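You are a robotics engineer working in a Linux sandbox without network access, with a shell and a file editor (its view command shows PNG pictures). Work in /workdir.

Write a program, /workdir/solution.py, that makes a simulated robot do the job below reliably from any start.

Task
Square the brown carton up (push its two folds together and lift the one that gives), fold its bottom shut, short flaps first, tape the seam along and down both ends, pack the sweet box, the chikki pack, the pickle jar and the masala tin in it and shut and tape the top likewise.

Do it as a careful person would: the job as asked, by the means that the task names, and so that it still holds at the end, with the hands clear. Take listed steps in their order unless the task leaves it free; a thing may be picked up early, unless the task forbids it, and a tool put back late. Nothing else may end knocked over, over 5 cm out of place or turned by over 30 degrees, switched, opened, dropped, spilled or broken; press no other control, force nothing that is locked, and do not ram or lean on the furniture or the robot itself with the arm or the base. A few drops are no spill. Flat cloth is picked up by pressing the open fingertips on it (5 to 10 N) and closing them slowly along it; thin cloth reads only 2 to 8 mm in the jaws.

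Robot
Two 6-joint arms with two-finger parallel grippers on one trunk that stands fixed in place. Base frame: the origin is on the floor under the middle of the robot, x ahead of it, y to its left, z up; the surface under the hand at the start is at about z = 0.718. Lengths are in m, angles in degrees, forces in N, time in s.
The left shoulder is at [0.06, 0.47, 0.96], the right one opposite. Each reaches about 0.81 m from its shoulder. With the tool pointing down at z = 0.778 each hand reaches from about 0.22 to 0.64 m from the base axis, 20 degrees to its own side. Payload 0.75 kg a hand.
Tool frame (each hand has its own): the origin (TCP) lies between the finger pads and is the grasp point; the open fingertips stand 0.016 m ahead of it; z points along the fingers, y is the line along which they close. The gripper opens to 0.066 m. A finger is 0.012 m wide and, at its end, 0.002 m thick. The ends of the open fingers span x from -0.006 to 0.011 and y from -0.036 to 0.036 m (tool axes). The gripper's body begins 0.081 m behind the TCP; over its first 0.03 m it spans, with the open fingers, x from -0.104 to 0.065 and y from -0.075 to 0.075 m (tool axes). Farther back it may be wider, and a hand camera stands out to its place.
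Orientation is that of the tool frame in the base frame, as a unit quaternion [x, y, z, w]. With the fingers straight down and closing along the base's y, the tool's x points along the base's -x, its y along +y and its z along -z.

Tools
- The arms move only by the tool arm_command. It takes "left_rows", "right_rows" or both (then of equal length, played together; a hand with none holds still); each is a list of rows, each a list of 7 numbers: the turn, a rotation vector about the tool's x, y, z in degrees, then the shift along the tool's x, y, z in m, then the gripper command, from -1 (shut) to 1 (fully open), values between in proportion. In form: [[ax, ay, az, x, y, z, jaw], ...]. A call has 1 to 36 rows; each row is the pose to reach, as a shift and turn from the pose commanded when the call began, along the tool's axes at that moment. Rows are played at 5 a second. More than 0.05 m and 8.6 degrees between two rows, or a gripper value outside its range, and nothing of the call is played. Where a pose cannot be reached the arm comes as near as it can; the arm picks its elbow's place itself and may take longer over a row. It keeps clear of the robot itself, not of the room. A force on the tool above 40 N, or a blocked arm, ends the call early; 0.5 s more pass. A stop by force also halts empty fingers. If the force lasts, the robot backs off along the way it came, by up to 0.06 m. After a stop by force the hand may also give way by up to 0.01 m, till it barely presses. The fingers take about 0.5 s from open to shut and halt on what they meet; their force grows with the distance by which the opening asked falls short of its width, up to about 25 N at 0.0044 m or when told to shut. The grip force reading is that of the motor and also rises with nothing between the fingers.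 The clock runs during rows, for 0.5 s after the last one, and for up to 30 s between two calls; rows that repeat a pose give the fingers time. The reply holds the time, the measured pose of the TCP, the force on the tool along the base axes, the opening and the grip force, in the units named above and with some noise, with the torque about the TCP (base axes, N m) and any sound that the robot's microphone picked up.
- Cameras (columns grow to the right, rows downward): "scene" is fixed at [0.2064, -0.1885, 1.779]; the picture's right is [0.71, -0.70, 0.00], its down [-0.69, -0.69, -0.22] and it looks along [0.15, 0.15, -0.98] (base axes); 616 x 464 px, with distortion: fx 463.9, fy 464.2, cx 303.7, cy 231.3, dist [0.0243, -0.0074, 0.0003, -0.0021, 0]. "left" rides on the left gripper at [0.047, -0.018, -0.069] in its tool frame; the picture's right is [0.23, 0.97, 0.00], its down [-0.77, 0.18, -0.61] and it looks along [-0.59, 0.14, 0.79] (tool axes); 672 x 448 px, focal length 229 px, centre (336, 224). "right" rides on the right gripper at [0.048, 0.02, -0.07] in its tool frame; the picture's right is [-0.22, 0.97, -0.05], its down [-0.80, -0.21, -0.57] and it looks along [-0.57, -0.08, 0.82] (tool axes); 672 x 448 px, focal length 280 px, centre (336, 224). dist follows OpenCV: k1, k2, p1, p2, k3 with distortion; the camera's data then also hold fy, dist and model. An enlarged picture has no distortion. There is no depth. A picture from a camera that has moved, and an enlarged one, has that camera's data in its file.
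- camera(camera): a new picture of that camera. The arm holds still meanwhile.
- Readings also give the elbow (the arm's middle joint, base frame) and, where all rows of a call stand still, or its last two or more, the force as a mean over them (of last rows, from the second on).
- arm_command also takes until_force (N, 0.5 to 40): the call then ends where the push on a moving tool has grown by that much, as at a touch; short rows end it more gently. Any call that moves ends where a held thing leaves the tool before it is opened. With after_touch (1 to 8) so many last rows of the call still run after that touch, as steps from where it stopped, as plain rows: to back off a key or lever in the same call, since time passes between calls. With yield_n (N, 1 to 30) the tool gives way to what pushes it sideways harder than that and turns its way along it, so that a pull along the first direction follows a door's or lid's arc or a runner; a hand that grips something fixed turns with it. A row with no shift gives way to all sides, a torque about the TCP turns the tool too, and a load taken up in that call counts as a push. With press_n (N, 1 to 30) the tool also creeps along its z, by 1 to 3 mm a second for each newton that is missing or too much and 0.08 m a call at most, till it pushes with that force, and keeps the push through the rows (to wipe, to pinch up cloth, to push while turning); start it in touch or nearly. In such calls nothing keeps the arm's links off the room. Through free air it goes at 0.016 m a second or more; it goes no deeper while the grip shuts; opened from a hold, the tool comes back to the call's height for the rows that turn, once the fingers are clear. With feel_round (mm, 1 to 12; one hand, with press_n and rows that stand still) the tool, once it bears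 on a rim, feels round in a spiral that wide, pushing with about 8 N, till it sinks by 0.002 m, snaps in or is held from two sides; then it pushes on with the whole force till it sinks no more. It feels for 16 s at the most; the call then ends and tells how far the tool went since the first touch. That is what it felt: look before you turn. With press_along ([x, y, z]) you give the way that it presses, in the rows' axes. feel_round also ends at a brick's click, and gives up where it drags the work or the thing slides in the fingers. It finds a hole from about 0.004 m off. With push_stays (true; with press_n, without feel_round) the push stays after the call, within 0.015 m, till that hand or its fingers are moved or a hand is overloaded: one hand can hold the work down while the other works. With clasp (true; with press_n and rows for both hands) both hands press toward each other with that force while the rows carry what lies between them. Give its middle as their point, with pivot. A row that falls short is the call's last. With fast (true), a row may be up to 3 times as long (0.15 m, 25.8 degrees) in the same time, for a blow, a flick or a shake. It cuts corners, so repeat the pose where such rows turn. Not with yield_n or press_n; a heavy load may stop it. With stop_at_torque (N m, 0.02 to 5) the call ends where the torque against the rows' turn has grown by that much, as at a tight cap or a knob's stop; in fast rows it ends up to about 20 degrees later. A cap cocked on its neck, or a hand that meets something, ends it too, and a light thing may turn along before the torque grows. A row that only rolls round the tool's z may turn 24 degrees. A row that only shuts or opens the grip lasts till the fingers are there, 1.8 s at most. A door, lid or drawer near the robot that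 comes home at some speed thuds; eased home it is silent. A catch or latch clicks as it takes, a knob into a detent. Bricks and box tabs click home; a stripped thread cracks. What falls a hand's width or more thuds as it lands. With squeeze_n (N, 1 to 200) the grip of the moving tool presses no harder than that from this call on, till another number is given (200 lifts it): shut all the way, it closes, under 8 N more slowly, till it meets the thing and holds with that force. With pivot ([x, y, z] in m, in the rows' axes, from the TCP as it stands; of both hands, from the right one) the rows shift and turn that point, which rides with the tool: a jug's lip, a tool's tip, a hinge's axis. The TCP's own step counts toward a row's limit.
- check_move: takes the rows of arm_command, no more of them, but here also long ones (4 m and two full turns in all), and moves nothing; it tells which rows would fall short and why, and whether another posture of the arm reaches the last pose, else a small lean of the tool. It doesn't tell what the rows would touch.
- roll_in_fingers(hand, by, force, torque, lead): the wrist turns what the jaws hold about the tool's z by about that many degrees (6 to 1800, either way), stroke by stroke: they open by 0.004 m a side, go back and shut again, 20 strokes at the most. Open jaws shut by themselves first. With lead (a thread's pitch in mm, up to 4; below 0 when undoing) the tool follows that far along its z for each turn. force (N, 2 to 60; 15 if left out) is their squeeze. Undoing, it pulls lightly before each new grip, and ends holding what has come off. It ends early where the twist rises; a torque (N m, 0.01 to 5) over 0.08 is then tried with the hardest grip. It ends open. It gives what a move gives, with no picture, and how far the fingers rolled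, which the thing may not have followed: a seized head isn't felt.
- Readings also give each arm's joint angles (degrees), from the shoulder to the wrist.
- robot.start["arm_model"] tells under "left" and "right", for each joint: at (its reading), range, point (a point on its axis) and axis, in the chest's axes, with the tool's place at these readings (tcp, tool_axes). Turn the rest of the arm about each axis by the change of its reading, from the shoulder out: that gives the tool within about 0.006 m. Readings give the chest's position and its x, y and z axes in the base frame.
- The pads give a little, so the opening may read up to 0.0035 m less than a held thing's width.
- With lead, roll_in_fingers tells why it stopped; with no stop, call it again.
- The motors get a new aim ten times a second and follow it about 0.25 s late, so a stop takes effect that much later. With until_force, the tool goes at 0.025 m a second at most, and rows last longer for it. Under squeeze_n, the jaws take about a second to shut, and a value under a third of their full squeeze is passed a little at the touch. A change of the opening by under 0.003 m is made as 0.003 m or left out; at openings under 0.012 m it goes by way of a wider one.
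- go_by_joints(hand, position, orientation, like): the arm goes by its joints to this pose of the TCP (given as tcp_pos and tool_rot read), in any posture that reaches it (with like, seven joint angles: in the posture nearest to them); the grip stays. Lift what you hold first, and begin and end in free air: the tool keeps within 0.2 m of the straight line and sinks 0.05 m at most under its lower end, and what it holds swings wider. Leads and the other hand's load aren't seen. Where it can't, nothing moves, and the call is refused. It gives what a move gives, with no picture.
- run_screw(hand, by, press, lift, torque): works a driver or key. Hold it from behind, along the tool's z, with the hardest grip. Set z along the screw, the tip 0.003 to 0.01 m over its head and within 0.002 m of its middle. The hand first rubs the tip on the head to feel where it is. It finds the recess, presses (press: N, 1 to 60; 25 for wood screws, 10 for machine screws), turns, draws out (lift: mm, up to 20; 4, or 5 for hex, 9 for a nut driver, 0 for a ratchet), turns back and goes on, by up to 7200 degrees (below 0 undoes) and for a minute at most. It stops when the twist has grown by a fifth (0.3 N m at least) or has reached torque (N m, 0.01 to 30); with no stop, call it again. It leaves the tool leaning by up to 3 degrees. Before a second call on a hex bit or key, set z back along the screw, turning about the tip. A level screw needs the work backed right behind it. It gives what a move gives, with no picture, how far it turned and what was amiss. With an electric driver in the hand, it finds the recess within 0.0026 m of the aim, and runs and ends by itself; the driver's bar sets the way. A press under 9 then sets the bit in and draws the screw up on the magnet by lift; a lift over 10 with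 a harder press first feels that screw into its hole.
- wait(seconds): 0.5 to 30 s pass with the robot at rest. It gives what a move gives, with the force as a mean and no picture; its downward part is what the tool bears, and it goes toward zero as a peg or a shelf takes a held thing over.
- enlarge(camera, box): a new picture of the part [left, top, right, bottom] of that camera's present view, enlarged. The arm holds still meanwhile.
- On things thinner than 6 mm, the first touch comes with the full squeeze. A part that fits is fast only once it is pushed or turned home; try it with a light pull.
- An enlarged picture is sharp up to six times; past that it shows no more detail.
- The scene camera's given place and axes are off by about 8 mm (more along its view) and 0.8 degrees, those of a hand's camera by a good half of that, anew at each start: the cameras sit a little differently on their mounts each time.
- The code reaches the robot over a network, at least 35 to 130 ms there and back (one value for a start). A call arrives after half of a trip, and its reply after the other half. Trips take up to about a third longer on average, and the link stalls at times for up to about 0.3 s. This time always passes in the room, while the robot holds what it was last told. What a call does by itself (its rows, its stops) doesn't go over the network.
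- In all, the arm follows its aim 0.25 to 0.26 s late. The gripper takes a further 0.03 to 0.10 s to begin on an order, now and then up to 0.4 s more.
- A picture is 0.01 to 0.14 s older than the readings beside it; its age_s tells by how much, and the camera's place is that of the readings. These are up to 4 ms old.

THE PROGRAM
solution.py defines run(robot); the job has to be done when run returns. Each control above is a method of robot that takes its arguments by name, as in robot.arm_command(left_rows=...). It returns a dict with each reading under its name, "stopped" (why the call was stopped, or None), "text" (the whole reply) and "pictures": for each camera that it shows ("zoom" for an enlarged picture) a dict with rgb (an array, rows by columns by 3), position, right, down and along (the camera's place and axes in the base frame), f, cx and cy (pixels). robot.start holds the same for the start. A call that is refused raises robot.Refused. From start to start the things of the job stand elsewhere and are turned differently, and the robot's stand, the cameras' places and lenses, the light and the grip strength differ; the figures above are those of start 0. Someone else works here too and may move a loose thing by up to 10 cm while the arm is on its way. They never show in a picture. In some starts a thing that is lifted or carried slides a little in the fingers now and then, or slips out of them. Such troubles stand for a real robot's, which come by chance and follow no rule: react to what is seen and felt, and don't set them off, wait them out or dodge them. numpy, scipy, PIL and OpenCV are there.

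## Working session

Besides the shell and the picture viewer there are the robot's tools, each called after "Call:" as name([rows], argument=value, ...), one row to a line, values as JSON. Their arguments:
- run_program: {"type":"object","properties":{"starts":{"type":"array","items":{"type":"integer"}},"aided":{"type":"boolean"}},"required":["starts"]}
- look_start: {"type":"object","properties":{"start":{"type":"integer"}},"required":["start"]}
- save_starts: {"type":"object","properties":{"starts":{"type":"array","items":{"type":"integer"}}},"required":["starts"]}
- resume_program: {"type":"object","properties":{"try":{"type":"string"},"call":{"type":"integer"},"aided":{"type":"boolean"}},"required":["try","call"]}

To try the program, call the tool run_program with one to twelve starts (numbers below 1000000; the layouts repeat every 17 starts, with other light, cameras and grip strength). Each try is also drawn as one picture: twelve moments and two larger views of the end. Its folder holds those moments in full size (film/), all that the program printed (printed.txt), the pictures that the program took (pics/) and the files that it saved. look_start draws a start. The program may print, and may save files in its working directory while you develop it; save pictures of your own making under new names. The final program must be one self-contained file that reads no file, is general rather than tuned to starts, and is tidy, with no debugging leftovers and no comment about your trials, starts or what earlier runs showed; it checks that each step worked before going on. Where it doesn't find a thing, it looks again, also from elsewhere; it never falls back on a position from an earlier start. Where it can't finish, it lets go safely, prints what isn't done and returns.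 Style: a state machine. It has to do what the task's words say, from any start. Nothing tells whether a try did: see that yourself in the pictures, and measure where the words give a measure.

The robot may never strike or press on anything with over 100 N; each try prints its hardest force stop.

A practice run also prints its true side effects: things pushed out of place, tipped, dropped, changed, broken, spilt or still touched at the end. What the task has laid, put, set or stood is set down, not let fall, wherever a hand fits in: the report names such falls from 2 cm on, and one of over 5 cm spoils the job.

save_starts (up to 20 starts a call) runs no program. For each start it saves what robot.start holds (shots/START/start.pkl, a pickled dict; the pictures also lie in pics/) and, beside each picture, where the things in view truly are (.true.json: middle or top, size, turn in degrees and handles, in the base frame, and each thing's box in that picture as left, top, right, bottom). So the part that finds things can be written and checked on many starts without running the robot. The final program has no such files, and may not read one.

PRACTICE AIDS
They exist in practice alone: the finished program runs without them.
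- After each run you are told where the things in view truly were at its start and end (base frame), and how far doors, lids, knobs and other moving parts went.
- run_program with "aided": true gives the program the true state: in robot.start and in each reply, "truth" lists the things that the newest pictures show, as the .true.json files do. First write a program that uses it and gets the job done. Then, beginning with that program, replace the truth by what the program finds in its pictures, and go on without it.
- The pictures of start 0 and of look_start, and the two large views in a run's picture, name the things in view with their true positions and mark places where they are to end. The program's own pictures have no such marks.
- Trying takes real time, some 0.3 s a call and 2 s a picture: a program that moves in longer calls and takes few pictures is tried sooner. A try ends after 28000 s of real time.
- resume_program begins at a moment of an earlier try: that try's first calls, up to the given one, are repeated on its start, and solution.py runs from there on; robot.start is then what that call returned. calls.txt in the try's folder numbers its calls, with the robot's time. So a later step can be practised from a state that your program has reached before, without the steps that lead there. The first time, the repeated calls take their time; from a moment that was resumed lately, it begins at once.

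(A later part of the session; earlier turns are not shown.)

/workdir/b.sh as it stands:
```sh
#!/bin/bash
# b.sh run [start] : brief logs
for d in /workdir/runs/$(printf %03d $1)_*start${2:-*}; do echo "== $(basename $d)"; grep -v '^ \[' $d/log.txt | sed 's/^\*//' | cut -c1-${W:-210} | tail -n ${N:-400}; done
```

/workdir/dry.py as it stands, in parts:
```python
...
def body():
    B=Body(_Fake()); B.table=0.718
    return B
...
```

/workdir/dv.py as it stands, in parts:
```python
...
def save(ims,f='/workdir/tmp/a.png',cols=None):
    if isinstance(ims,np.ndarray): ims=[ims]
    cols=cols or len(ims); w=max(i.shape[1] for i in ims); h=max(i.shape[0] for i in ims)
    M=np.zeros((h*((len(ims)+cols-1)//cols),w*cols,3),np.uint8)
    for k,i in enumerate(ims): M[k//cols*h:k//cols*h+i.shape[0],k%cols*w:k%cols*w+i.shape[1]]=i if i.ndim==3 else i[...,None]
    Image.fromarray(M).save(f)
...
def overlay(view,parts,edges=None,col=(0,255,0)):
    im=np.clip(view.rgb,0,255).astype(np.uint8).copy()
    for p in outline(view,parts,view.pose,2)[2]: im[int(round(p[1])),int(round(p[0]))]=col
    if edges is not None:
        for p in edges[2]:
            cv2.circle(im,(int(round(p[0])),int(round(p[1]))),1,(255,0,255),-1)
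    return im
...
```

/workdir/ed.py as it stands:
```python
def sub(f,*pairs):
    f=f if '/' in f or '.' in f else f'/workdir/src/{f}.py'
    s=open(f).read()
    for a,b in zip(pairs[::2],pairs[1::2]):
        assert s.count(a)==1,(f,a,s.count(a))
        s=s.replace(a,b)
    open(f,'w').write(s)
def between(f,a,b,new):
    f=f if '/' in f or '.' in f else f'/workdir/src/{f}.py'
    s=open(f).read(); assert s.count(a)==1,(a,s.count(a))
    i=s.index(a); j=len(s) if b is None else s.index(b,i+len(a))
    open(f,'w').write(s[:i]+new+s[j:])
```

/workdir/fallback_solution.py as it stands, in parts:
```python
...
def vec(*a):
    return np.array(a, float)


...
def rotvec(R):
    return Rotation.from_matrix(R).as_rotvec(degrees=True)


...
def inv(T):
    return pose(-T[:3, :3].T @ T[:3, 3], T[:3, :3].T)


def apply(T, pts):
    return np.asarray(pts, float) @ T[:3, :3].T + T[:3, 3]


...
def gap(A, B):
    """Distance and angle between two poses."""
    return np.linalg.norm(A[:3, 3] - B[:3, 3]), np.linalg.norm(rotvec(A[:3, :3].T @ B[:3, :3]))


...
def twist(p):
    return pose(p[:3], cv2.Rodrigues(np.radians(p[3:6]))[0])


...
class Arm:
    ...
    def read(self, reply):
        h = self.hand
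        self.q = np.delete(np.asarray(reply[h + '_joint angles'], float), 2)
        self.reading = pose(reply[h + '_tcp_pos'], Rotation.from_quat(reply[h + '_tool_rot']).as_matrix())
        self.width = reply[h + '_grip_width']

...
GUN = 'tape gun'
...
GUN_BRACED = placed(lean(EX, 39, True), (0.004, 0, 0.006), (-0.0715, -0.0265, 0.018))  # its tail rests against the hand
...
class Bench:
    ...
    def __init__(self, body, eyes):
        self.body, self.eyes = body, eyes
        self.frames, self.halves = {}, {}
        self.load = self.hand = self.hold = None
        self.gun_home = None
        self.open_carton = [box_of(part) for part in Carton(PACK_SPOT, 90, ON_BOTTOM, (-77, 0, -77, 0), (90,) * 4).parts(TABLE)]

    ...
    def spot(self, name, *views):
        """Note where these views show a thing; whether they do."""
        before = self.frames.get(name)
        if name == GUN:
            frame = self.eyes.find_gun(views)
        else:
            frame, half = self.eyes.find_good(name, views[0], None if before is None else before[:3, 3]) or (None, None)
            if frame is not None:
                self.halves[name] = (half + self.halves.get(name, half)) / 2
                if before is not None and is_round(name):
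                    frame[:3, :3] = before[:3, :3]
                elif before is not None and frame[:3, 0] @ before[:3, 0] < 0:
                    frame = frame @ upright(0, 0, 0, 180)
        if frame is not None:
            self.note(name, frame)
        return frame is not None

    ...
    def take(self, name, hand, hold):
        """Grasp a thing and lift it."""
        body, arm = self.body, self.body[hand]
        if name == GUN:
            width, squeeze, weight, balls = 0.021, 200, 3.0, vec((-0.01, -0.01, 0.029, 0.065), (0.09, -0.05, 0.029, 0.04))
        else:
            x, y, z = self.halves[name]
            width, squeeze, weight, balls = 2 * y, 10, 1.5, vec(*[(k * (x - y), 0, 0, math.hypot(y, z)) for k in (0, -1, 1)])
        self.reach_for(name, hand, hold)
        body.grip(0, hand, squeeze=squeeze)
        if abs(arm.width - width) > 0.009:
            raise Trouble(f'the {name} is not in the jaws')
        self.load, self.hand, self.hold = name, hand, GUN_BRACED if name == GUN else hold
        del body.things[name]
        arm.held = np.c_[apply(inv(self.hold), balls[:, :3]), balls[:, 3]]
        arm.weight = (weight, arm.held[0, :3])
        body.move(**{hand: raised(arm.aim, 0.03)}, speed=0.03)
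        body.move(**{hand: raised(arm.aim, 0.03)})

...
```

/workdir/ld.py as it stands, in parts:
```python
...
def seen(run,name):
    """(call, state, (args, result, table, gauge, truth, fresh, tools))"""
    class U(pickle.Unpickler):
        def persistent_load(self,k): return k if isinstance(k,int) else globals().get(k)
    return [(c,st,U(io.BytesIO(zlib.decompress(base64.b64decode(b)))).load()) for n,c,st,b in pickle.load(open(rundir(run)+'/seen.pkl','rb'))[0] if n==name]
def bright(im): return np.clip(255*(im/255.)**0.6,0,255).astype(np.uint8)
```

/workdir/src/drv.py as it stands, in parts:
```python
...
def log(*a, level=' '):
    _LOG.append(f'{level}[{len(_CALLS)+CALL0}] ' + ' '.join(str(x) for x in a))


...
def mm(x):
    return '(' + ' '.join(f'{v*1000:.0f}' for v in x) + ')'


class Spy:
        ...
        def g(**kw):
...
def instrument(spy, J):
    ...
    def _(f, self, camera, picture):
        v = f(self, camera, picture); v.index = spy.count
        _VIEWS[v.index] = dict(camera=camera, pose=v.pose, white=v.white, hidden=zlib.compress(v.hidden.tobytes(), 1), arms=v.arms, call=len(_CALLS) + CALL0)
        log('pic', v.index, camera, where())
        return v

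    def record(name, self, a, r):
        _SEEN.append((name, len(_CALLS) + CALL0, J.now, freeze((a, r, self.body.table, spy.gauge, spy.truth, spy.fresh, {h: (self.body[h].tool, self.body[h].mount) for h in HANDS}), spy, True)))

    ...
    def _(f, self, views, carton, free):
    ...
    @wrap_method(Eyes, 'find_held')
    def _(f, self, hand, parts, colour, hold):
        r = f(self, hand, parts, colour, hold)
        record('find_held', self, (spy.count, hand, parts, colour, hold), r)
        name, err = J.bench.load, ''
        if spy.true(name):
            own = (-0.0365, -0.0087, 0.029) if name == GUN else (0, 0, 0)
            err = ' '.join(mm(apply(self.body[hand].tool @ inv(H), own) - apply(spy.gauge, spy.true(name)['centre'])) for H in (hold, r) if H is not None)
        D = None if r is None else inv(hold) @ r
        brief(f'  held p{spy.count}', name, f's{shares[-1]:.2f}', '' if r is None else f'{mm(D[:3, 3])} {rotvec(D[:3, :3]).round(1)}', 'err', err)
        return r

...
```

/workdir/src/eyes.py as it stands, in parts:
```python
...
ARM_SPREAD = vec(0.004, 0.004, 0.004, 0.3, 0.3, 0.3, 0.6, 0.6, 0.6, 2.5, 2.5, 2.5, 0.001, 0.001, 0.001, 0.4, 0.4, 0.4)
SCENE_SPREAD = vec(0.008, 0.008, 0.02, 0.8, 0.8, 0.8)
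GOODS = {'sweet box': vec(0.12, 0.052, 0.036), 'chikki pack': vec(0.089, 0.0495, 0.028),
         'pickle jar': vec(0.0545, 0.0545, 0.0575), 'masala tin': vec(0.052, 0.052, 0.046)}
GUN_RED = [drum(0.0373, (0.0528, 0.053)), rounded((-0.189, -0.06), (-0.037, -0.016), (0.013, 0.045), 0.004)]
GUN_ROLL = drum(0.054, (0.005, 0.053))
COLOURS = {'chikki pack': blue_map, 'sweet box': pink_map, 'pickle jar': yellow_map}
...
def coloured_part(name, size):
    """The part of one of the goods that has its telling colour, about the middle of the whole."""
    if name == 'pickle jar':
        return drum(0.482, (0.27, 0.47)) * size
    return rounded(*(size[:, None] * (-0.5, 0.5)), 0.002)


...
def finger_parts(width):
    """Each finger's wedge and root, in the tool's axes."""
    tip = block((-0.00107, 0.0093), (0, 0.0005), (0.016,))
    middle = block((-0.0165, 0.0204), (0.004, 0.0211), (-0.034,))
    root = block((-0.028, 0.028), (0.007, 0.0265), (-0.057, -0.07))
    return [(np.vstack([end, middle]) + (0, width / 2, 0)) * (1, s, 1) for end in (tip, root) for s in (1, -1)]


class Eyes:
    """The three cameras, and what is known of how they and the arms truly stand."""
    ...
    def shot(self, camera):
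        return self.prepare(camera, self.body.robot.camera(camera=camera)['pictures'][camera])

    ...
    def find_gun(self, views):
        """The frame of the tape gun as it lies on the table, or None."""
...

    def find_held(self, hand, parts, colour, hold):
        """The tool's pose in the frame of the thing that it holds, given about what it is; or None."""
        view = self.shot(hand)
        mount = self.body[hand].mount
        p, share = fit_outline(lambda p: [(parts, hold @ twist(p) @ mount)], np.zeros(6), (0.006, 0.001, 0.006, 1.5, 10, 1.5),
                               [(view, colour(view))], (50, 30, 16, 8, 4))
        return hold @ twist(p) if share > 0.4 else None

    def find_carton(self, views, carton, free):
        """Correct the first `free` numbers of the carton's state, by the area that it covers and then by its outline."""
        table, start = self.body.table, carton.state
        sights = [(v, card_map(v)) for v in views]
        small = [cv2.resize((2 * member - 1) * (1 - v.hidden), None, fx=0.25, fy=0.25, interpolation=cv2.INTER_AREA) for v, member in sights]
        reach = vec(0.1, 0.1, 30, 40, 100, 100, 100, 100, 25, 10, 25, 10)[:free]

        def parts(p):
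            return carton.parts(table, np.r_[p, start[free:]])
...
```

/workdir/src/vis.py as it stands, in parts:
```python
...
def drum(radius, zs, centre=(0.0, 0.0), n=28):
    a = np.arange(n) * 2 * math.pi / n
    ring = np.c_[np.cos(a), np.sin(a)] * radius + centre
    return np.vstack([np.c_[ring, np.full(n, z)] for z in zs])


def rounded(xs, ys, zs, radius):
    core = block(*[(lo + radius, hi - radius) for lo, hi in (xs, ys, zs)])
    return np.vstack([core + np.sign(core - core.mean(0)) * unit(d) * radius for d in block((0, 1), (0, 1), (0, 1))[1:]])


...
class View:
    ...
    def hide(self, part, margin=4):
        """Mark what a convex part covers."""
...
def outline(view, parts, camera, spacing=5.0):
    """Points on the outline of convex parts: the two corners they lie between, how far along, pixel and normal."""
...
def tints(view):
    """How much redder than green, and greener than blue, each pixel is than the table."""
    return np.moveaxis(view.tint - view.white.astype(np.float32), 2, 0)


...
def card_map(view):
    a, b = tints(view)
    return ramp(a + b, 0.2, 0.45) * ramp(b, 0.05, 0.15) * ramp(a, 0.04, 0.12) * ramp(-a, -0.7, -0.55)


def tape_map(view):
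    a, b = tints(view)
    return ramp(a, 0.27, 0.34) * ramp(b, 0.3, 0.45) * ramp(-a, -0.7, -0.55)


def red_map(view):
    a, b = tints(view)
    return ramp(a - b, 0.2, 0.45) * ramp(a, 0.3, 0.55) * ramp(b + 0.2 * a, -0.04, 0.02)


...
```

View /workdir/tmp/a.png

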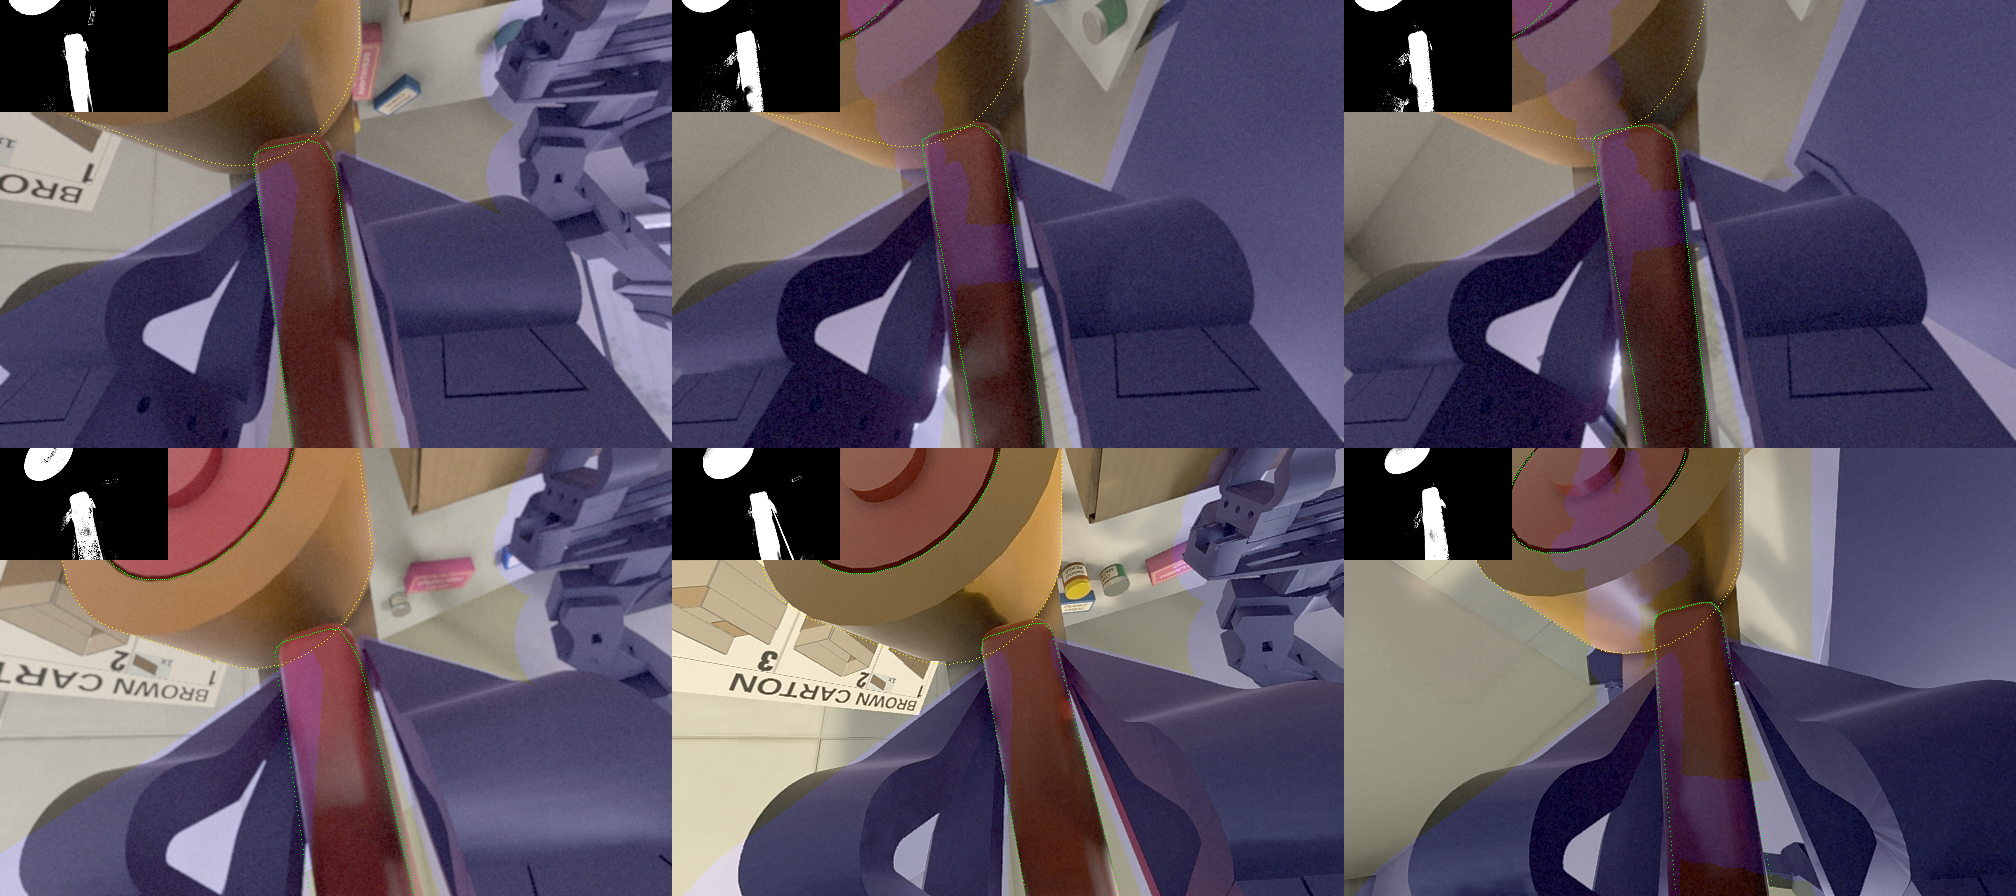

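```bash
cd /workdir && export OMP_NUM_THREADS=1 OPENBLAS_NUM_THREADS=1 && cat > tmp/e.py <<'E'
exec(open('/workdir/ed.py').read())
between('eyes','    def find_held(','    def find_carton(','''    def find_held(self, hand, looks, grasp, last):
        """The tool's pose in the frame of what it holds, which may have slid and swung between the pads; or None.

        looks pairs the thing's convex parts with their colour."""
        view, mount = self.shot(hand), self.body[hand].mount
        view.pose, view.hidden[:] = mount, 0
        for part in finger_parts(self.body[hand].width):
            view.hide(part)
        sights, slid = [(view, colour(view)) for _, colour in looks], inv(grasp) @ last
        p, share = max((fit_outline(lambda p: [(parts, grasp @ twist(p) @ mount) for parts, _ in looks], np.zeros(6), HOLD_SPREAD,
                                    sights, reaches, np.r_[slid[:3, 3], rotvec(slid[:3, :3])])
                        for reaches in ((12, 6, 4), (50, 30, 16, 8, 4))), key=lambda fit: fit[1])
        return grasp @ twist(p) if share > 0.4 else None

''')
sub('eyes',"SCENE_SPREAD = vec(0.008, 0.008, 0.02, 0.8, 0.8, 0.8)\n","SCENE_SPREAD = vec(0.008, 0.008, 0.02, 0.8, 0.8, 0.8)\nHOLD_SPREAD = vec(0.006, 0.001, 0.006, 1.0, 12, 1.0)\n")
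E
python3 tmp/e.py; cat > tmp/h2.py <<'E'
exec(open('/workdir/ld.py').read())
import types
shares=[]; fit=fit_outline
fit_outline=lambda *a,**k:(r:=fit(*a,**k),shares.append(r[1]))[0]
def gun_map(v): return np.maximum(red_map(v),tape_map(v))
def brown(v): return np.maximum(red_map(v),card_map(v))
V={'red':[(GUN_RED,red_map)],'+roll':[(GUN_RED,red_map),([GUN_ROLL],tape_map)],'nodisc':[(GUN_RED[1:],red_map),([GUN_ROLL],tape_map)],'nd-card':[(GUN_RED[1:],red_map),([GUN_ROLL],card_map)]}
for run in [(69,116),(69,103),(69,106),(67,1),(67,14),(67,6),(66,2),(66,7)]:
    try: S=[s for s in seen(run,'find_held') if len(s[2][0][2])==2]
    except Exception as e: print(run,e); continue
    last={k:GUN_BRACED for k in V}
    for c,st,(a,r,table,gauge,truth,fresh,tools) in S[:8]:
        out=[]
        t=next(t for n,t in truth.items() if 'gun' in n)
        for k,looks in V.items():
            v=view(run,a[0]); E=types.SimpleNamespace(shot=lambda h:v,body={'right':types.SimpleNamespace(mount=tools['right'][1],width=v.arms['right'][2])})
            if np.allclose(a[4],GUN_BRACED): last[k]=GUN_BRACED
            H=Eyes.find_held(E,'right',looks,GUN_BRACED,last[k])
            if H is None: out.append(f's{max(shares[-2:]):.2f} none'.ljust(34)); continue
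            last[k]=H; D=inv(GUN_BRACED)@H
            G=tools['right'][0]@inv(H)
            out.append(f"s{max(shares[-2:]):.2f} {mm(rotvec(D[:3,:3])/1000)} e{mm(apply(G,(-0.0365,-0.0087,0.029))-apply(gauge,t['centre']))}".ljust(34))
        print(run[1],a[0],*out)
E
python3 tmp/h2.py
```

```text
116 94 s0.80 (1 -11 -1) e(1 -1 -2)        s0.58 (1 -10 -1) e(1 -1 -2)        s0.53 (1 -13 -1) e(-0 -4 -3)       s0.58 (1 -17 -2) e(-4 -12 0)      
116 95 s0.82 (1 -11 -1) e(2 -1 -2)        s0.59 (1 -11 -1) e(2 -1 -2)        s0.52 (1 -15 -1) e(-0 -6 -4)       s0.57 (1 -16 -2) e(-2 -10 -3)     
116 96 s0.82 (1 -10 -1) e(1 0 -2)         s0.61 (0 -9 -1) e(1 0 -2)          s0.50 (0 -13 -1) e(-1 -5 -3)       s0.56 (0 -9 -1) e(0 -1 -1)        
116 97 s0.77 (1 -9 -1) e(1 -0 -2)         s0.61 (1 -9 -1) e(0 -1 -2)         s0.49 (0 -10 -1) e(0 -3 -4)        s0.67 (-1 -7 -2) e(-0 0 -0)       
116 98 s0.81 (1 -10 -1) e(1 -0 -2)        s0.60 (1 -10 -1) e(1 -1 -2)        s0.47 (1 -12 -1) e(0 -3 -4)        s0.73 (-0 -8 -2) e(-0 0 0)        
116 99 s0.67 (1 -10 -1) e(2 -2 -0)        s0.60 (1 -11 -1) e(3 -2 -0)        s0.50 (-0 -15 -2) e(4 -3 -1)       s0.67 (1 -4 0) e(1 -2 0)          
116 100 s0.69 (1 -14 -1) e(6 -0 -0)        s0.53 (-0 -12 -1) e(6 0 0)         s0.52 (0 -15 -2) e(5 -3 -1)        s0.68 (1 -4 -1) e(1 -2 1)         
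116 101 s0.74 (1 -14 -2) e(5 -1 -1)        s0.52 (0 -13 -2) e(5 -1 -0)        s0.51 (1 -18 -3) e(3 -7 -3)        s0.67 (2 -4 -1) e(0 -2 -0)        
103 103 s0.78 (0 -6 -1) e(0 -2 -1)         s0.65 (1 -6 -1) e(-1 -2 -0)        s0.53 (0 -4 -1) e(-1 -3 -1)        s0.61 (0 -6 -2) e(-1 -2 -3)       
103 104 s0.77 (0 -6 -1) e(1 -1 -1)         s0.64 (1 -6 -1) e(-0 -2 0)         s0.51 (1 -4 -1) e(-1 -3 0)         s0.57 (1 -6 -1) e(-1 -1 -2)       
103 105 s0.79 (-0 -2 -1) e(1 -2 -2)        s0.62 (0 -2 -1) e(0 -2 -1)         s0.51 (0 -1 -1) e(-0 -3 -2)        s0.73 (1 -1 -0) e(-0 -3 -2)       
103 106 s0.78 (0 -3 -1) e(1 -2 -1)         s0.57 (0 -3 -1) e(1 -2 -1)         s0.48 (0 -2 -0) e(0 -3 -1)         s0.75 (1 -2 -0) e(-1 -4 -0)       
103 107 s0.75 (-0 -3 -1) e(2 -2 0)         s0.65 (0 -3 -1) e(1 -3 0)          s0.58 (0 -2 -0) e(1 -3 -0)         s0.65 (0 -2 -0) e(1 -3 0)         
103 108 s0.80 (1 -4 -3) e(2 -3 -0)         s0.61 (1 -4 -3) e(2 -3 0)          s0.52 (2 -3 -2) e(1 -4 -0)         s0.60 (0 -4 -2) e(4 -3 0)         
103 109 s0.63 (2 -5 -6) e(4 -2 0)          s0.55 (2 -5 -6) e(4 -2 0)          s0.41 (-0 -8 -4) e(9 1 1)          s0.51 (1 -7 -4) e(5 -1 0)         
103 110 s0.73 (3 -5 -7) e(4 -1 1)          s0.54 (2 -5 -6) e(4 -1 1)          s0.34 none                         s0.53 (1 -7 -5) e(5 1 0)          
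106 98 s0.83 (-1 -6 -0) e(0 -2 2)         s0.56 (-1 -7 -0) e(0 -2 2)         s0.47 (-1 -6 -0) e(-0 -2 0)        s0.66 (-0 -7 0) e(-0 -2 0)        
106 99 s0.84 (-1 -7 -0) e(1 -2 1)         s0.56 (-1 -7 -0) e(1 -2 1)         s0.48 (-0 -8 -0) e(0 -3 -1)        s0.60 (-0 -7 0) e(1 -2 -1)        
106 100 s0.82 (-1 -1 -0) e(0 -3 1)         s0.56 (-1 -1 -0) e(0 -3 1)         s0.49 (-0 -1 -0) e(0 -2 -0)        s0.78 (-0 -2 -0) e(0 -3 -0)       
106 101 s0.85 (-0 -2 -0) e(-0 -2 1)        s0.61 (-1 -2 -0) e(0 -2 1)         s0.54 (-0 -1 -0) e(1 -1 -0)        s0.76 (-0 -2 -0) e(0 -2 0)        
106 102 s0.90 (-0 -2 -0) e(-2 -1 1)        s0.55 (-0 -2 -0) e(-1 -1 1)        s0.46 (0 -1 0) e(-0 -0 1)          s0.75 (-1 -2 -0) e(0 -1 1)        
106 103 s0.93 (0 -0 -0) e(-2 -1 0)         s0.57 (0 -0 -0) e(-2 -0 -0)        s0.42 (1 -5 1) e(1 0 -0)           s0.89 (0 -0 0) e(-1 0 -0)         
106 176 s0.85 (-1 -6 -0) e(-0 -3 1)        s0.58 (-1 -6 -0) e(-0 -2 1)        s0.49 (-1 -5 -0) e(0 -2 -1)        s0.75 (-1 -6 0) e(-0 -3 -0)       
106 177 s0.82 (-1 -6 -0) e(0 -2 1)         s0.55 (-1 -6 -0) e(1 -2 1)         s0.46 (-1 -6 -0) e(1 -1 -0)        s0.70 (-1 -6 -0) e(0 -2 0)        
6 95 s0.77 (-0 -5 0) e(-1 -2 0)         s0.66 (0 -6 -0) e(-1 -2 -0)        s0.63 (0 -6 0) e(-1 -3 -1)         s0.64 (0 -6 0) e(-1 -3 -1)        
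6 96 s0.80 (-0 -5 -0) e(-0 -2 0)        s0.68 (0 -6 -0) e(-0 -2 -0)        s0.63 (0 -6 0) e(-1 -3 -1)         s0.68 (0 -6 0) e(-1 -3 -1)        
6 97 s0.79 (-0 -1 0) e(-1 -2 0)         s0.70 (-0 -1 0) e(0 -2 -0)         s0.65 (-0 -1 0) e(-0 -2 -1)        s0.78 (0 -1 0) e(-0 -2 -1)        
6 98 s0.78 (0 -1 -0) e(-1 -2 0)         s0.68 (0 -2 -0) e(-1 -2 -1)        s0.65 (0 -1 -0) e(-1 -2 -1)        s0.80 (0 -1 0) e(-1 -2 -1)        
6 99 s0.84 (1 -3 -0) e(-0 -1 -0)        s0.67 (0 -2 -0) e(1 -1 -1)         s0.61 (-0 -1 -0) e(0 -1 -1)        s0.79 (0 -1 -0) e(0 -1 -1)        
6 100 s0.89 (1 -1 -0) e(-1 1 0)          s0.67 (1 -2 -0) e(-1 1 -0)         s0.67 (0 -1 -1) e(-1 0 -0)         s0.72 (0 -1 -0) e(-0 1 -0)        
6 101 s0.83 (2 -2 -2) e(-6 1 0)          s0.48 (2 -2 -2) e(-6 0 0)          s0.44 (2 0 -3) e(-5 1 -0)          s0.66 (2 -0 -3) e(-5 1 0)         
6 157 s0.80 (-1 -5 -0) e(1 -2 -1)        s0.57 (-0 -5 -0) e(1 -2 -1)        s0.46 (1 -7 0) e(0 -3 -2)          s0.69 (0 -6 -0) e(-0 -2 -1)       
```

```bash
cd /workdir && export OMP_NUM_THREADS=1 OPENBLAS_NUM_THREADS=1 && cat > tmp/h3.py <<'E'
exec(open('/workdir/ld.py').read())
import types
ims=[]
for run,sel in (((69,116),(94,100)),((69,103),(109,))):
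    for c,st,(a,r,table,gauge,truth,fresh,tools) in seen(run,'find_held'):
        if a[0] in sel:
            v=view(run,a[0]); E=types.SimpleNamespace(shot=lambda h:v,body={'right':types.SimpleNamespace(mount=tools['right'][1],width=v.arms['right'][2])})
            H=Eyes.find_held(E,'right',[(GUN_RED,red_map)],GUN_BRACED,GUN_BRACED)
            v.pose=H@tools['right'][1]; ta,tb=tints(v); m=np.dstack([red_map(v),tape_map(v),card_map(v)])*255
            print(a[0],v.arms['right'][2],next(t for n,t in truth.items() if 'gun' in n))
            v.rgb=bright(v.rgb).astype(np.float32)
            im=overlay(v,GUN_RED); 
            for p in outline(v,[GUN_ROLL],v.pose,4)[2]: im[int(round(p[1])),int(round(p[0]))]=(255,255,0)
            ims.append(np.vstack([im[:,:500],m.astype(np.uint8)[:260,:500]]))
save(ims,cols=3)
E
python3 tmp/h3.py
```

```text
94 0.0218 {'name': 'red tape gun', 'centre': [0.564, -0.15, 1.014], 'size': [0.307, 0.125, 0.058], 'yaw': -83.0, 'tilt': 83, 'foot_top_z': [0.856, 1.173], 'handles': [[0.546, -0.134, 1.106]]}
100 0.0218 {'name': 'red tape gun', 'centre': [0.145, -0.037, 1.005], 'size': [0.307, 0.125, 0.058], 'yaw': -2.0, 'tilt': 97, 'foot_top_z': [0.884, 1.126], 'handles': [[0.053, -0.032, 1.026]]}
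109 0.023 {'name': 'red tape gun', 'centre': [0.171, -0.037, 0.973], 'size': [0.307, 0.125, 0.058], 'yaw': -17.0, 'tilt': 89, 'foot_top_z': [0.828, 1.118], 'handles': [[0.091, -0.013, 1.018]]}
```

View /workdir/tmp/a.png

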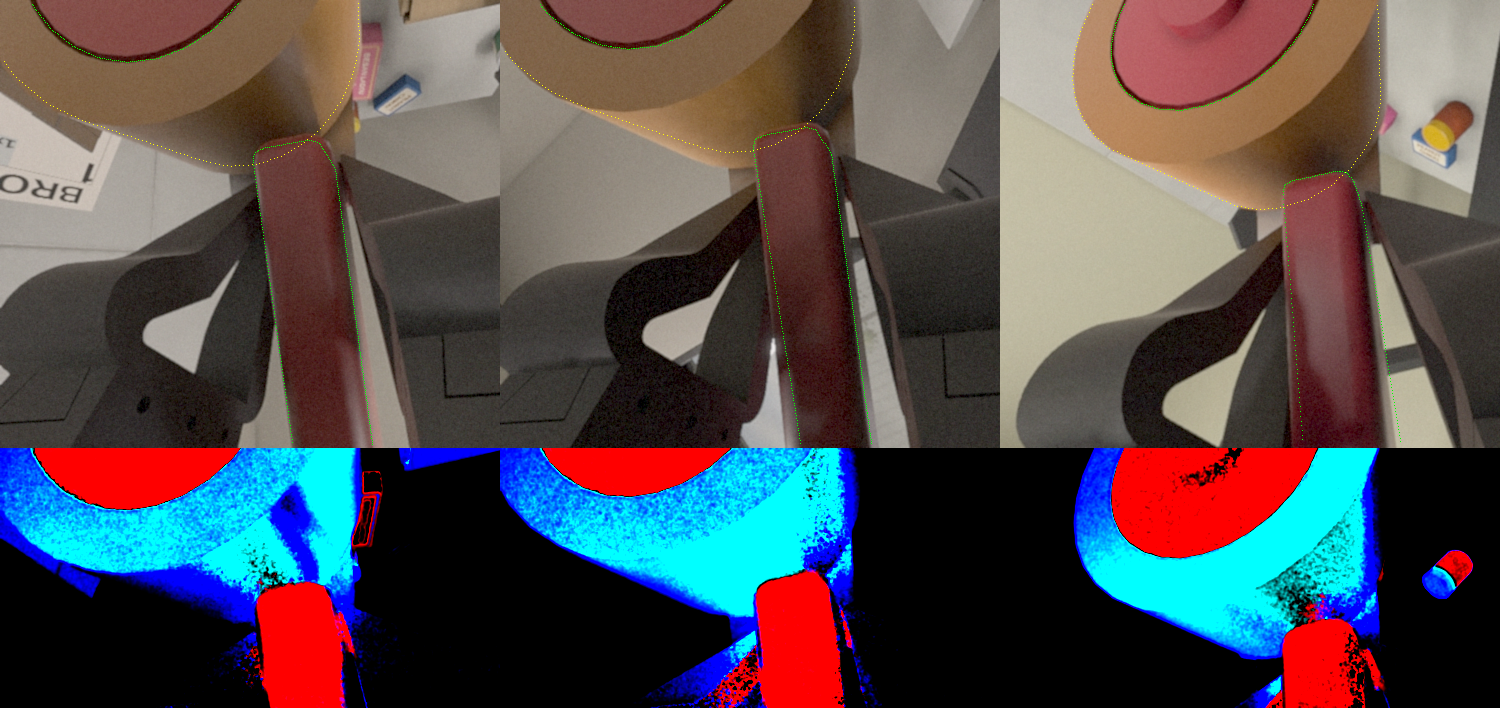

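```bash
cd /workdir && export OMP_NUM_THREADS=1 OPENBLAS_NUM_THREADS=1 && cat > tmp/h4.py <<'E'
exec(open('/workdir/ld.py').read())
import types
W=[]
for run,sel in (((69,116),(94,97,100,124,134)),((69,103),(103,106,109)),((69,106),(98,101,103)),((67,6),(95,98,101))):
    for c,st,(a,r,table,gauge,truth,fresh,tools) in seen(run,'find_held'):
        if a[0] in sel:
            v=view(run,a[0]); E=types.SimpleNamespace(shot=lambda h:v,body={'right':types.SimpleNamespace(mount=tools['right'][1],width=v.arms['right'][2])})
            H=Eyes.find_held(E,'right',[(GUN_RED,red_map),([GUN_ROLL],card_map)],GUN_BRACED,GUN_BRACED)
            D=inv(GUN_BRACED)@H; t=next(t for n,t in truth.items() if 'gun' in n)
            W.append((v,tools['right'][1],np.r_[D[:3,3],rotvec(D[:3,:3])],tools['right'][0],apply(gauge,t['centre']),t['tilt'],run[1],a[0]))
g0=vec(0.0373,0.053,-0.06,-0.037,-0.016,0.013,0.045,0.004,0.054,0.005,0.053)
def shape(g): return [drum(g[0],(g[1]-0.0002,g[1])),rounded((-0.189,g[2]),g[3:5],g[5:7],g[7])],[drum(g[8],g[9:11])]
def model(p):
    red,roll=shape(p[:11]); out=[]
    for w,q in zip(W,p[11:].reshape(-1,6)):
        C=GUN_BRACED@twist(q)@w[1]; out+=[(red,C),(roll,C)]
    return out
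sights=[(w[0],f(w[0])) for w in W for f in (red_map,card_map)]
p0=np.r_[g0,np.zeros(6*len(W))]; sp=np.r_[[0.001]*8,0.0001,0.001,0.0001,np.tile(HOLD_SPREAD*(1,1,1,3,1,3),len(W))]
p,s=fit_outline(model,p0,sp,sights,(16,12,8,5,4),np.r_[g0,np.concatenate([w[2] for w in W])])
print(s,(p[:11]*1000).round(1))
for w,q in zip(W,p[11:].reshape(-1,6)):
    o=[]
    for u in (w[2],q):
        G=w[3]@inv(GUN_BRACED@twist(u)); o+=[mm(u[:3]),u[3:].round(1),'e',mm(apply(G,(-0.0365,-0.0087,0.029))-w[4]),'dt %.1f |'%(math.degrees(math.acos(G[2,2]))-w[5])]
    print(w[6],w[7],*o)
ims=[]; M=model(p)
for i in (0,2,7,10):
    v=W[i][0]; v.pose=M[2*i][1]; v.rgb=bright(v.rgb).astype(np.float32); im=overlay(v,M[2*i][0])
    for x in outline(v,M[2*i+1][0],v.pose,4)[2]: im[int(round(x[1])),int(round(x[0]))]=(255,255,0)
    ims.append(im[:,:450])
save(ims)
E
time python3 tmp/h4.py
```

```text
0.7826579767639558 [ 37.9  52.6 -56.5 -37.4 -15.1  18.4  41.7   5.6  53.9   3.5  53. ]
116 94 (4 2 -0) [  1.8 -11.6  -0.8] e (0 -1 -2) dt -4.8 | (3 2 2) [ 1.8 -9.1 -0.3] e (0 -2 -1) dt -2.3 |
116 97 (1 2 2) [ 0.8 -5.5 -0.4] e (0 -1 -0) dt -0.7 | (0 2 3) [ 0.7 -5.1 -0.2] e (-0 -1 -1) dt -0.4 |
116 100 (1 3 1) [ 0.8 -5.1 -0.9] e (2 -1 1) dt 0.4 | (0 2 3) [ 0.9 -4.6 -1. ] e (1 -2 0) dt 0.6 |
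116 124 (2 2 -1) [  1.7 -12.   -0.9] e (1 -0 -2) dt -6.0 | (0 2 2) [ 1.7 -8.7 -0.1] e (1 -0 -1) dt -2.8 |
116 134 (-3 3 1) [ 1.9 -3.7 -1.2] e (2 -1 0) dt 0.4 | (-3 2 2) [ 1.5 -3.7 -1.5] e (1 -2 -0) dt 0.8 |
103 103 (3 2 5) [ 0.9 -6.1 -0.7] e (-1 -2 -0) dt -0.3 | (2 1 5) [ 1.1 -5.8 -0.3] e (-1 -3 -0) dt -0.1 |
103 106 (1 2 4) [ 0.9 -2.8 -0.9] e (-1 -2 -0) dt -0.2 | (0 1 5) [ 1.1 -2.5 -0.5] e (-1 -3 -0) dt 0.0 |
103 109 (2 2 -0) [ 1.  -5.3 -5. ] e (3 -2 -0) dt 1.4 | (1 2 4) [ 4.2 -5.  -5.9] e (-0 -4 0) dt 0.3 |
106 98 (2 0 0) [-0.5 -7.1 -0.1] e (0 -2 1) dt 0.7 | (1 0 1) [-0.  -6.9  0.1] e (-0 -3 1) dt 0.9 |
106 101 (-0 0 -1) [-0.5 -1.8 -0.5] e (0 -2 0) dt 0.0 | (-1 0 -1) [-0.2 -1.6 -0.3] e (0 -3 0) dt 0.1 |
106 103 (-1 0 -2) [ 0.1 -0.2 -0. ] e (-1 -0 -0) dt 0.2 | (-2 0 -2) [ 0.6 -0.   0.2] e (-1 -0 0) dt 0.5 |
6 95 (2 0 3) [ 0.3 -5.9 -0. ] e (-1 -2 -0) dt 0.9 | (2 1 4) [ 0.8 -6.1  0.1] e (-1 -3 -0) dt 0.7 |
6 98 (-3 0 -3) [ 0.4 -2.2 -0.1] e (-1 -2 -1) dt 0.1 | (-4 1 -2) [ 0.8 -1.7  0.1] e (-1 -3 -1) dt 0.5 |
6 101 (-6 1 -7) [ 2.5 -2.2 -1.9] e (-6 1 0) dt 0.0 | (-7 1 -6) [ 2.8 -1.4 -1.7] e (-6 1 1) dt 0.3 |
real	0m3.850s
user	0m3.735s
sys	0m0.104s
```

View /workdir/tmp/a.png

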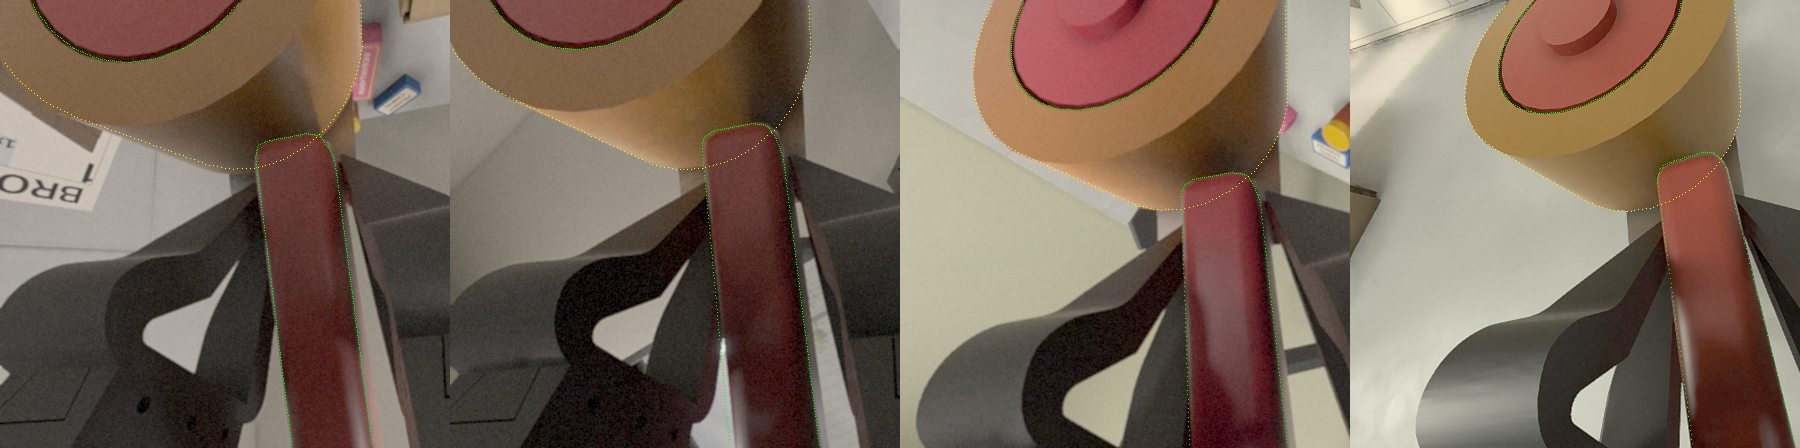

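```bash
cd /workdir && export OMP_NUM_THREADS=1 OPENBLAS_NUM_THREADS=1 && cat > tmp/e.py <<'E'
exec(open('/workdir/ed.py').read())
between('eyes','GUN_RED = ','COLOURS = ','''GUN_RED = [drum(0.0379, (0.0532, 0.0534)), rounded((-0.189, -0.0565), (-0.0375, -0.0152), (0.017, 0.0424), 0.0055)]
GUN_ROLL = drum(0.054, (0.004, 0.0538))
''')
E
python3 tmp/e.py; cat > tmp/h2.py <<'E'
exec(open('/workdir/ld.py').read())
import types
shares=[]; fit=fit_outline
fit_outline=lambda *a,**k:(r:=fit(*a,**k),shares.append(r[1]))[0]
def dark(v): return -2*np.log(cv2.GaussianBlur(v.rgb[...,2],(0,0),0.8)+10)
def dark1(v): return dark(v)*0.6
def lin(v): a,b=tints(v); return np.clip(1.5*(a+b),0,1.2).astype(np.float32)
def mix(v): return lin(v)+0.5*dark(v)
V={'card':[card_map],'blue':[dark],'blue1':[dark1],'lin':[lin],'mix':[mix],'lin+dark':[lin,dark],'card+dark':[card_map,dark]}
res={k:[] for k in V}
for run in [(69,116),(69,103),(69,106),(67,6)]:
    S=[s for s in seen(run,'find_held') if len(s[2][0][2])==2]
    last={k:GUN_BRACED for k in V}
    for c,st,(a,r,table,gauge,truth,fresh,tools) in S:
        t=next(t for n,t in truth.items() if 'gun' in n)
        v=view(run,a[0])
        for k,maps in V.items():
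            E=types.SimpleNamespace(shot=lambda h:v,body={'right':types.SimpleNamespace(mount=tools['right'][1],width=v.arms['right'][2])})
            if np.allclose(a[4],GUN_BRACED): last[k]=GUN_BRACED
            H=Eyes.find_held(E,'right',[(GUN_RED,red_map)]+[([GUN_ROLL],m) for m in maps],GUN_BRACED,last[k])
            if H is None: res[k].append((max(shares[-2:]),np.nan,np.nan,np.nan,np.nan,a[0])); continue
            last[k]=H; G=tools['right'][0]@inv(H)
            res[k].append((max(shares[-2:]),*(apply(G,(-0.0365,-0.0087,0.029))-apply(gauge,t['centre']))*1000,math.degrees(math.acos(G[2,2]))-t['tilt'],a[0]))
for k,r in res.items():
    r=np.array(r); print(k.ljust(10),len(r),'none',np.isnan(r[:,1]).sum(),'share min %.2f'%r[:,0].min(),'mean',np.nanmean(r[:,1:5],0).round(1),'sd',np.nanstd(r[:,1:5],0).round(1),'worst tilt',np.sort(np.abs(np.nan_to_num(r[:,4])))[-5:].round(1))
E
time python3 tmp/h2.py
```

```text
card       64 none 0 share min 0.61 mean [ 0.3 -0.8 -0.3 -0. ] sd [1.3 1.1 0.7 0.9] worst tilt [2.2 2.3 2.7 2.7 3.1]
blue       64 none 0 share min 0.65 mean [ 0.2 -0.9 -0.2  0.2] sd [1.3 1.1 0.6 0.4] worst tilt [0.8 0.8 0.8 0.8 1.2]
blue1      64 none 0 share min 0.53 mean [ 0.4 -0.9 -0.3 -0.1] sd [1.5 1.2 0.7 1. ] worst tilt [0.8 0.9 1.2 4.7 5.2]
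lin        64 none 0 share min 0.62 mean [ 0.1 -0.9 -0.2  0. ] sd [1.3 1.1 0.6 0.7] worst tilt [1.1 1.5 1.9 2.2 2.5]
mix        64 none 0 share min 0.68 mean [ 0.2 -0.9 -0.2  0.1] sd [1.3 1.1 0.6 0.4] worst tilt [0.7 0.8 0.8 0.8 1. ]
lin+dark   64 none 0 share min 0.61 mean [ 0.2 -0.9 -0.2  0.1] sd [1.3 1.1 0.6 0.3] worst tilt [0.7 0.7 0.8 0.8 1. ]
card+dark  64 none 0 share min 0.60 mean [ 0.2 -0.9 -0.2  0.2] sd [1.3 1.1 0.6 0.3] worst tilt [0.7 0.7 0.7 0.7 1. ]
real	0m25.004s
user	0m24.648s
sys	0m0.328s
```

```bash
cd /workdir && export OMP_NUM_THREADS=1 OPENBLAS_NUM_THREADS=1 && cat > tmp/e.py <<'E'
exec(open('/workdir/ed.py').read())
sub('vis','''def red_map(view):''','''def roll_map(view):
    """The glossy roll is browner than what lies behind it, and where it glints, still darker."""
    a, b = tints(view)
    return np.clip(1.5 * (a + b), 0, 1.2) - np.log(cv2.GaussianBlur(view.rgb[..., 2], (0, 0), 0.8) + 10)


def red_map(view):''')
sub('job','''        if name == GUN:
            hold = self.eyes.find_held(self.hand, GUN_RED, red_map, self.hold)
        elif name in COLOURS:
            hold = self.eyes.find_held(self.hand, [coloured_part(name, 2 * self.halves[name])], COLOURS[name], self.hold)
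        else:
            hold = None
        if hold is not None:
            self.hold = hold
''','''        if name == GUN:
            looks = [(GUN_RED, red_map), ([GUN_ROLL], roll_map)]
        elif name in COLOURS:
            looks = [([coloured_part(name, 2 * self.halves[name])], COLOURS[name])]
        else:
            return
        hold = self.eyes.find_held(self.hand, looks, self.first_hold, self.hold)
        if hold is not None:
            self.hold = hold
''','''        self.load, self.hand, self.hold = name, hand, GUN_BRACED if name == GUN else hold
''','''        self.load, self.hand = name, hand
        self.hold = self.first_hold = GUN_BRACED if name == GUN else hold
''','self.load = self.hand = self.hold = None','self.load = self.hand = self.hold = self.first_hold = None')
sub('drv','''    def _(f, self, hand, parts, colour, hold):
        r = f(self, hand, parts, colour, hold)
        record('find_held', self, (spy.count, hand, parts, colour, hold), r)''','''    def _(f, self, hand, looks, grasp, hold):
        r = f(self, hand, looks, grasp, hold)
        record('find_held', self, (spy.count, hand, looks, grasp, hold), r)''',"D = None if r is None else inv(hold) @ r","D = None if r is None else inv(grasp) @ r","name, f's{shares[-1]:.2f}', ''","name, f's{max(shares[-2:]):.2f}', ''",
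"for H in (hold, r) if H is not None)","for H in (r,) if H is not None)")
E
python3 tmp/e.py; cat > tmp/h5.py <<'E'
exec(open('/workdir/ld.py').read())
import types
shares=[]; fit=fit_outline
fit_outline=lambda *a,**k:(r:=fit(*a,**k),shares.append(r[1]))[0]
o=[];g=[]
for run in [(69,116),(69,103),(69,106),(69,112),(67,6),(67,1),(67,14)]:
    for c,st,(a,r,table,gauge,truth,fresh,tools) in seen(run,'find_held'):
        if len(a[2])==2 or r is None: continue
        v=view(run,a[0]); h=a[1]
        E=types.SimpleNamespace(shot=lambda h:v,body={h:types.SimpleNamespace(mount=tools[h][1],width=v.arms[h][2])})
        H=Eyes.find_held(E,h,[(a[2],a[3])],a[4],a[4])
        o.append((max(shares[-2:]),*(np.array(gap(inv(H),inv(r)))*(1000,1) if H is not None else (99,99))))
    for c,st,(a,r,table,gauge,truth,fresh,tools) in seen(run,'spot'):
        if a[0]!=GUN or r is None: continue
        E=types.SimpleNamespace(body=types.SimpleNamespace(table=table))
        F=Eyes.find_gun(E,[view(run,i) for i in a[1]]); g.append((shares[-1],*(np.array(gap(F,r))*(1000,1) if F is not None else (99,99))))
for x in (o,g): x=np.array(x); print(len(x),x.min(0),np.median(x,0),x.max(0))
E
python3 tmp/h5.py; ./b.sh 69 112 | tail -22
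```

```text
28 [0.677 0.005 0.029] [0.946 0.031 0.069] [1.    5.653 6.685]
38 [0.    0.24  0.003] [0.917 0.593 0.312] [ 1. 99. 99.]
[176]   cal share 0.96
[176]   gauge (-6 2 0) 0.2
[176] #12 square t=321
[181]   see4 p65 (431 -31) [-91   2] s0.95 err(0 -1 -1) max1 | 
[210]   see4 p69 (432 -25) [-92  35] s0.74 err(-0 1 -1) max4 | LW=34
[221] #13 square t=393
[226]   see4 p72 (430 -25) [-91  82] s0.97 err(-0 0 0) max2 | LW=81
[226] #14 stand_up t=399
[235] #15 fold_bottom_shorts t=419
[240]   see12 p76 (384 -44) [-89  99   0   1  33  -1   0  -1   0   0] s0.92 err(1 -0 -1) max22 | LW=81
[262] #16 fold_bottom_shorts t=457
[269]   see12 p80 (380 -38) [-89  90   0  74  82  75   0  -1   1   0] s0.96 err(1 0 -1) max51 | LBF=74 LW=90 RBF=75
[269] #17 crease_bottom_shorts t=466
[272]   see12 p83 (380 -37) [-89  90   0  74  83  75   0  -2   1   1] s0.96 err(1 1 -1) max51 | LBF=74 LW=90 RBF=75
[286] #18 fold_longs t=489
[292]   see12 p87 (380 -37) [-90  91   0  98  84  94   0  -2   1   1] s0.96 err(1 0 -1) max52 | LBF=95 LW=89 RBF=95
[292] !! fold_longs: the left hand cannot reach its work ['fold_longs:1819', 'both:1509', 'approach:1498', 'travel:761']
[294] #19 fold_longs t=499
[298]   see12 p90 (380 -37) [-90  91   0  98  84  94   0  -2   1   1] s0.96 err(0 1 -1) max52 | LBF=95 LW=89 RBF=95
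[298] !! fold_longs: the left hand cannot reach its work ['fold_longs:1819', 'both:1509', 'approach:1498', 'travel:761']
[300] #20 fold_longs t=503
[300] undone 7
```

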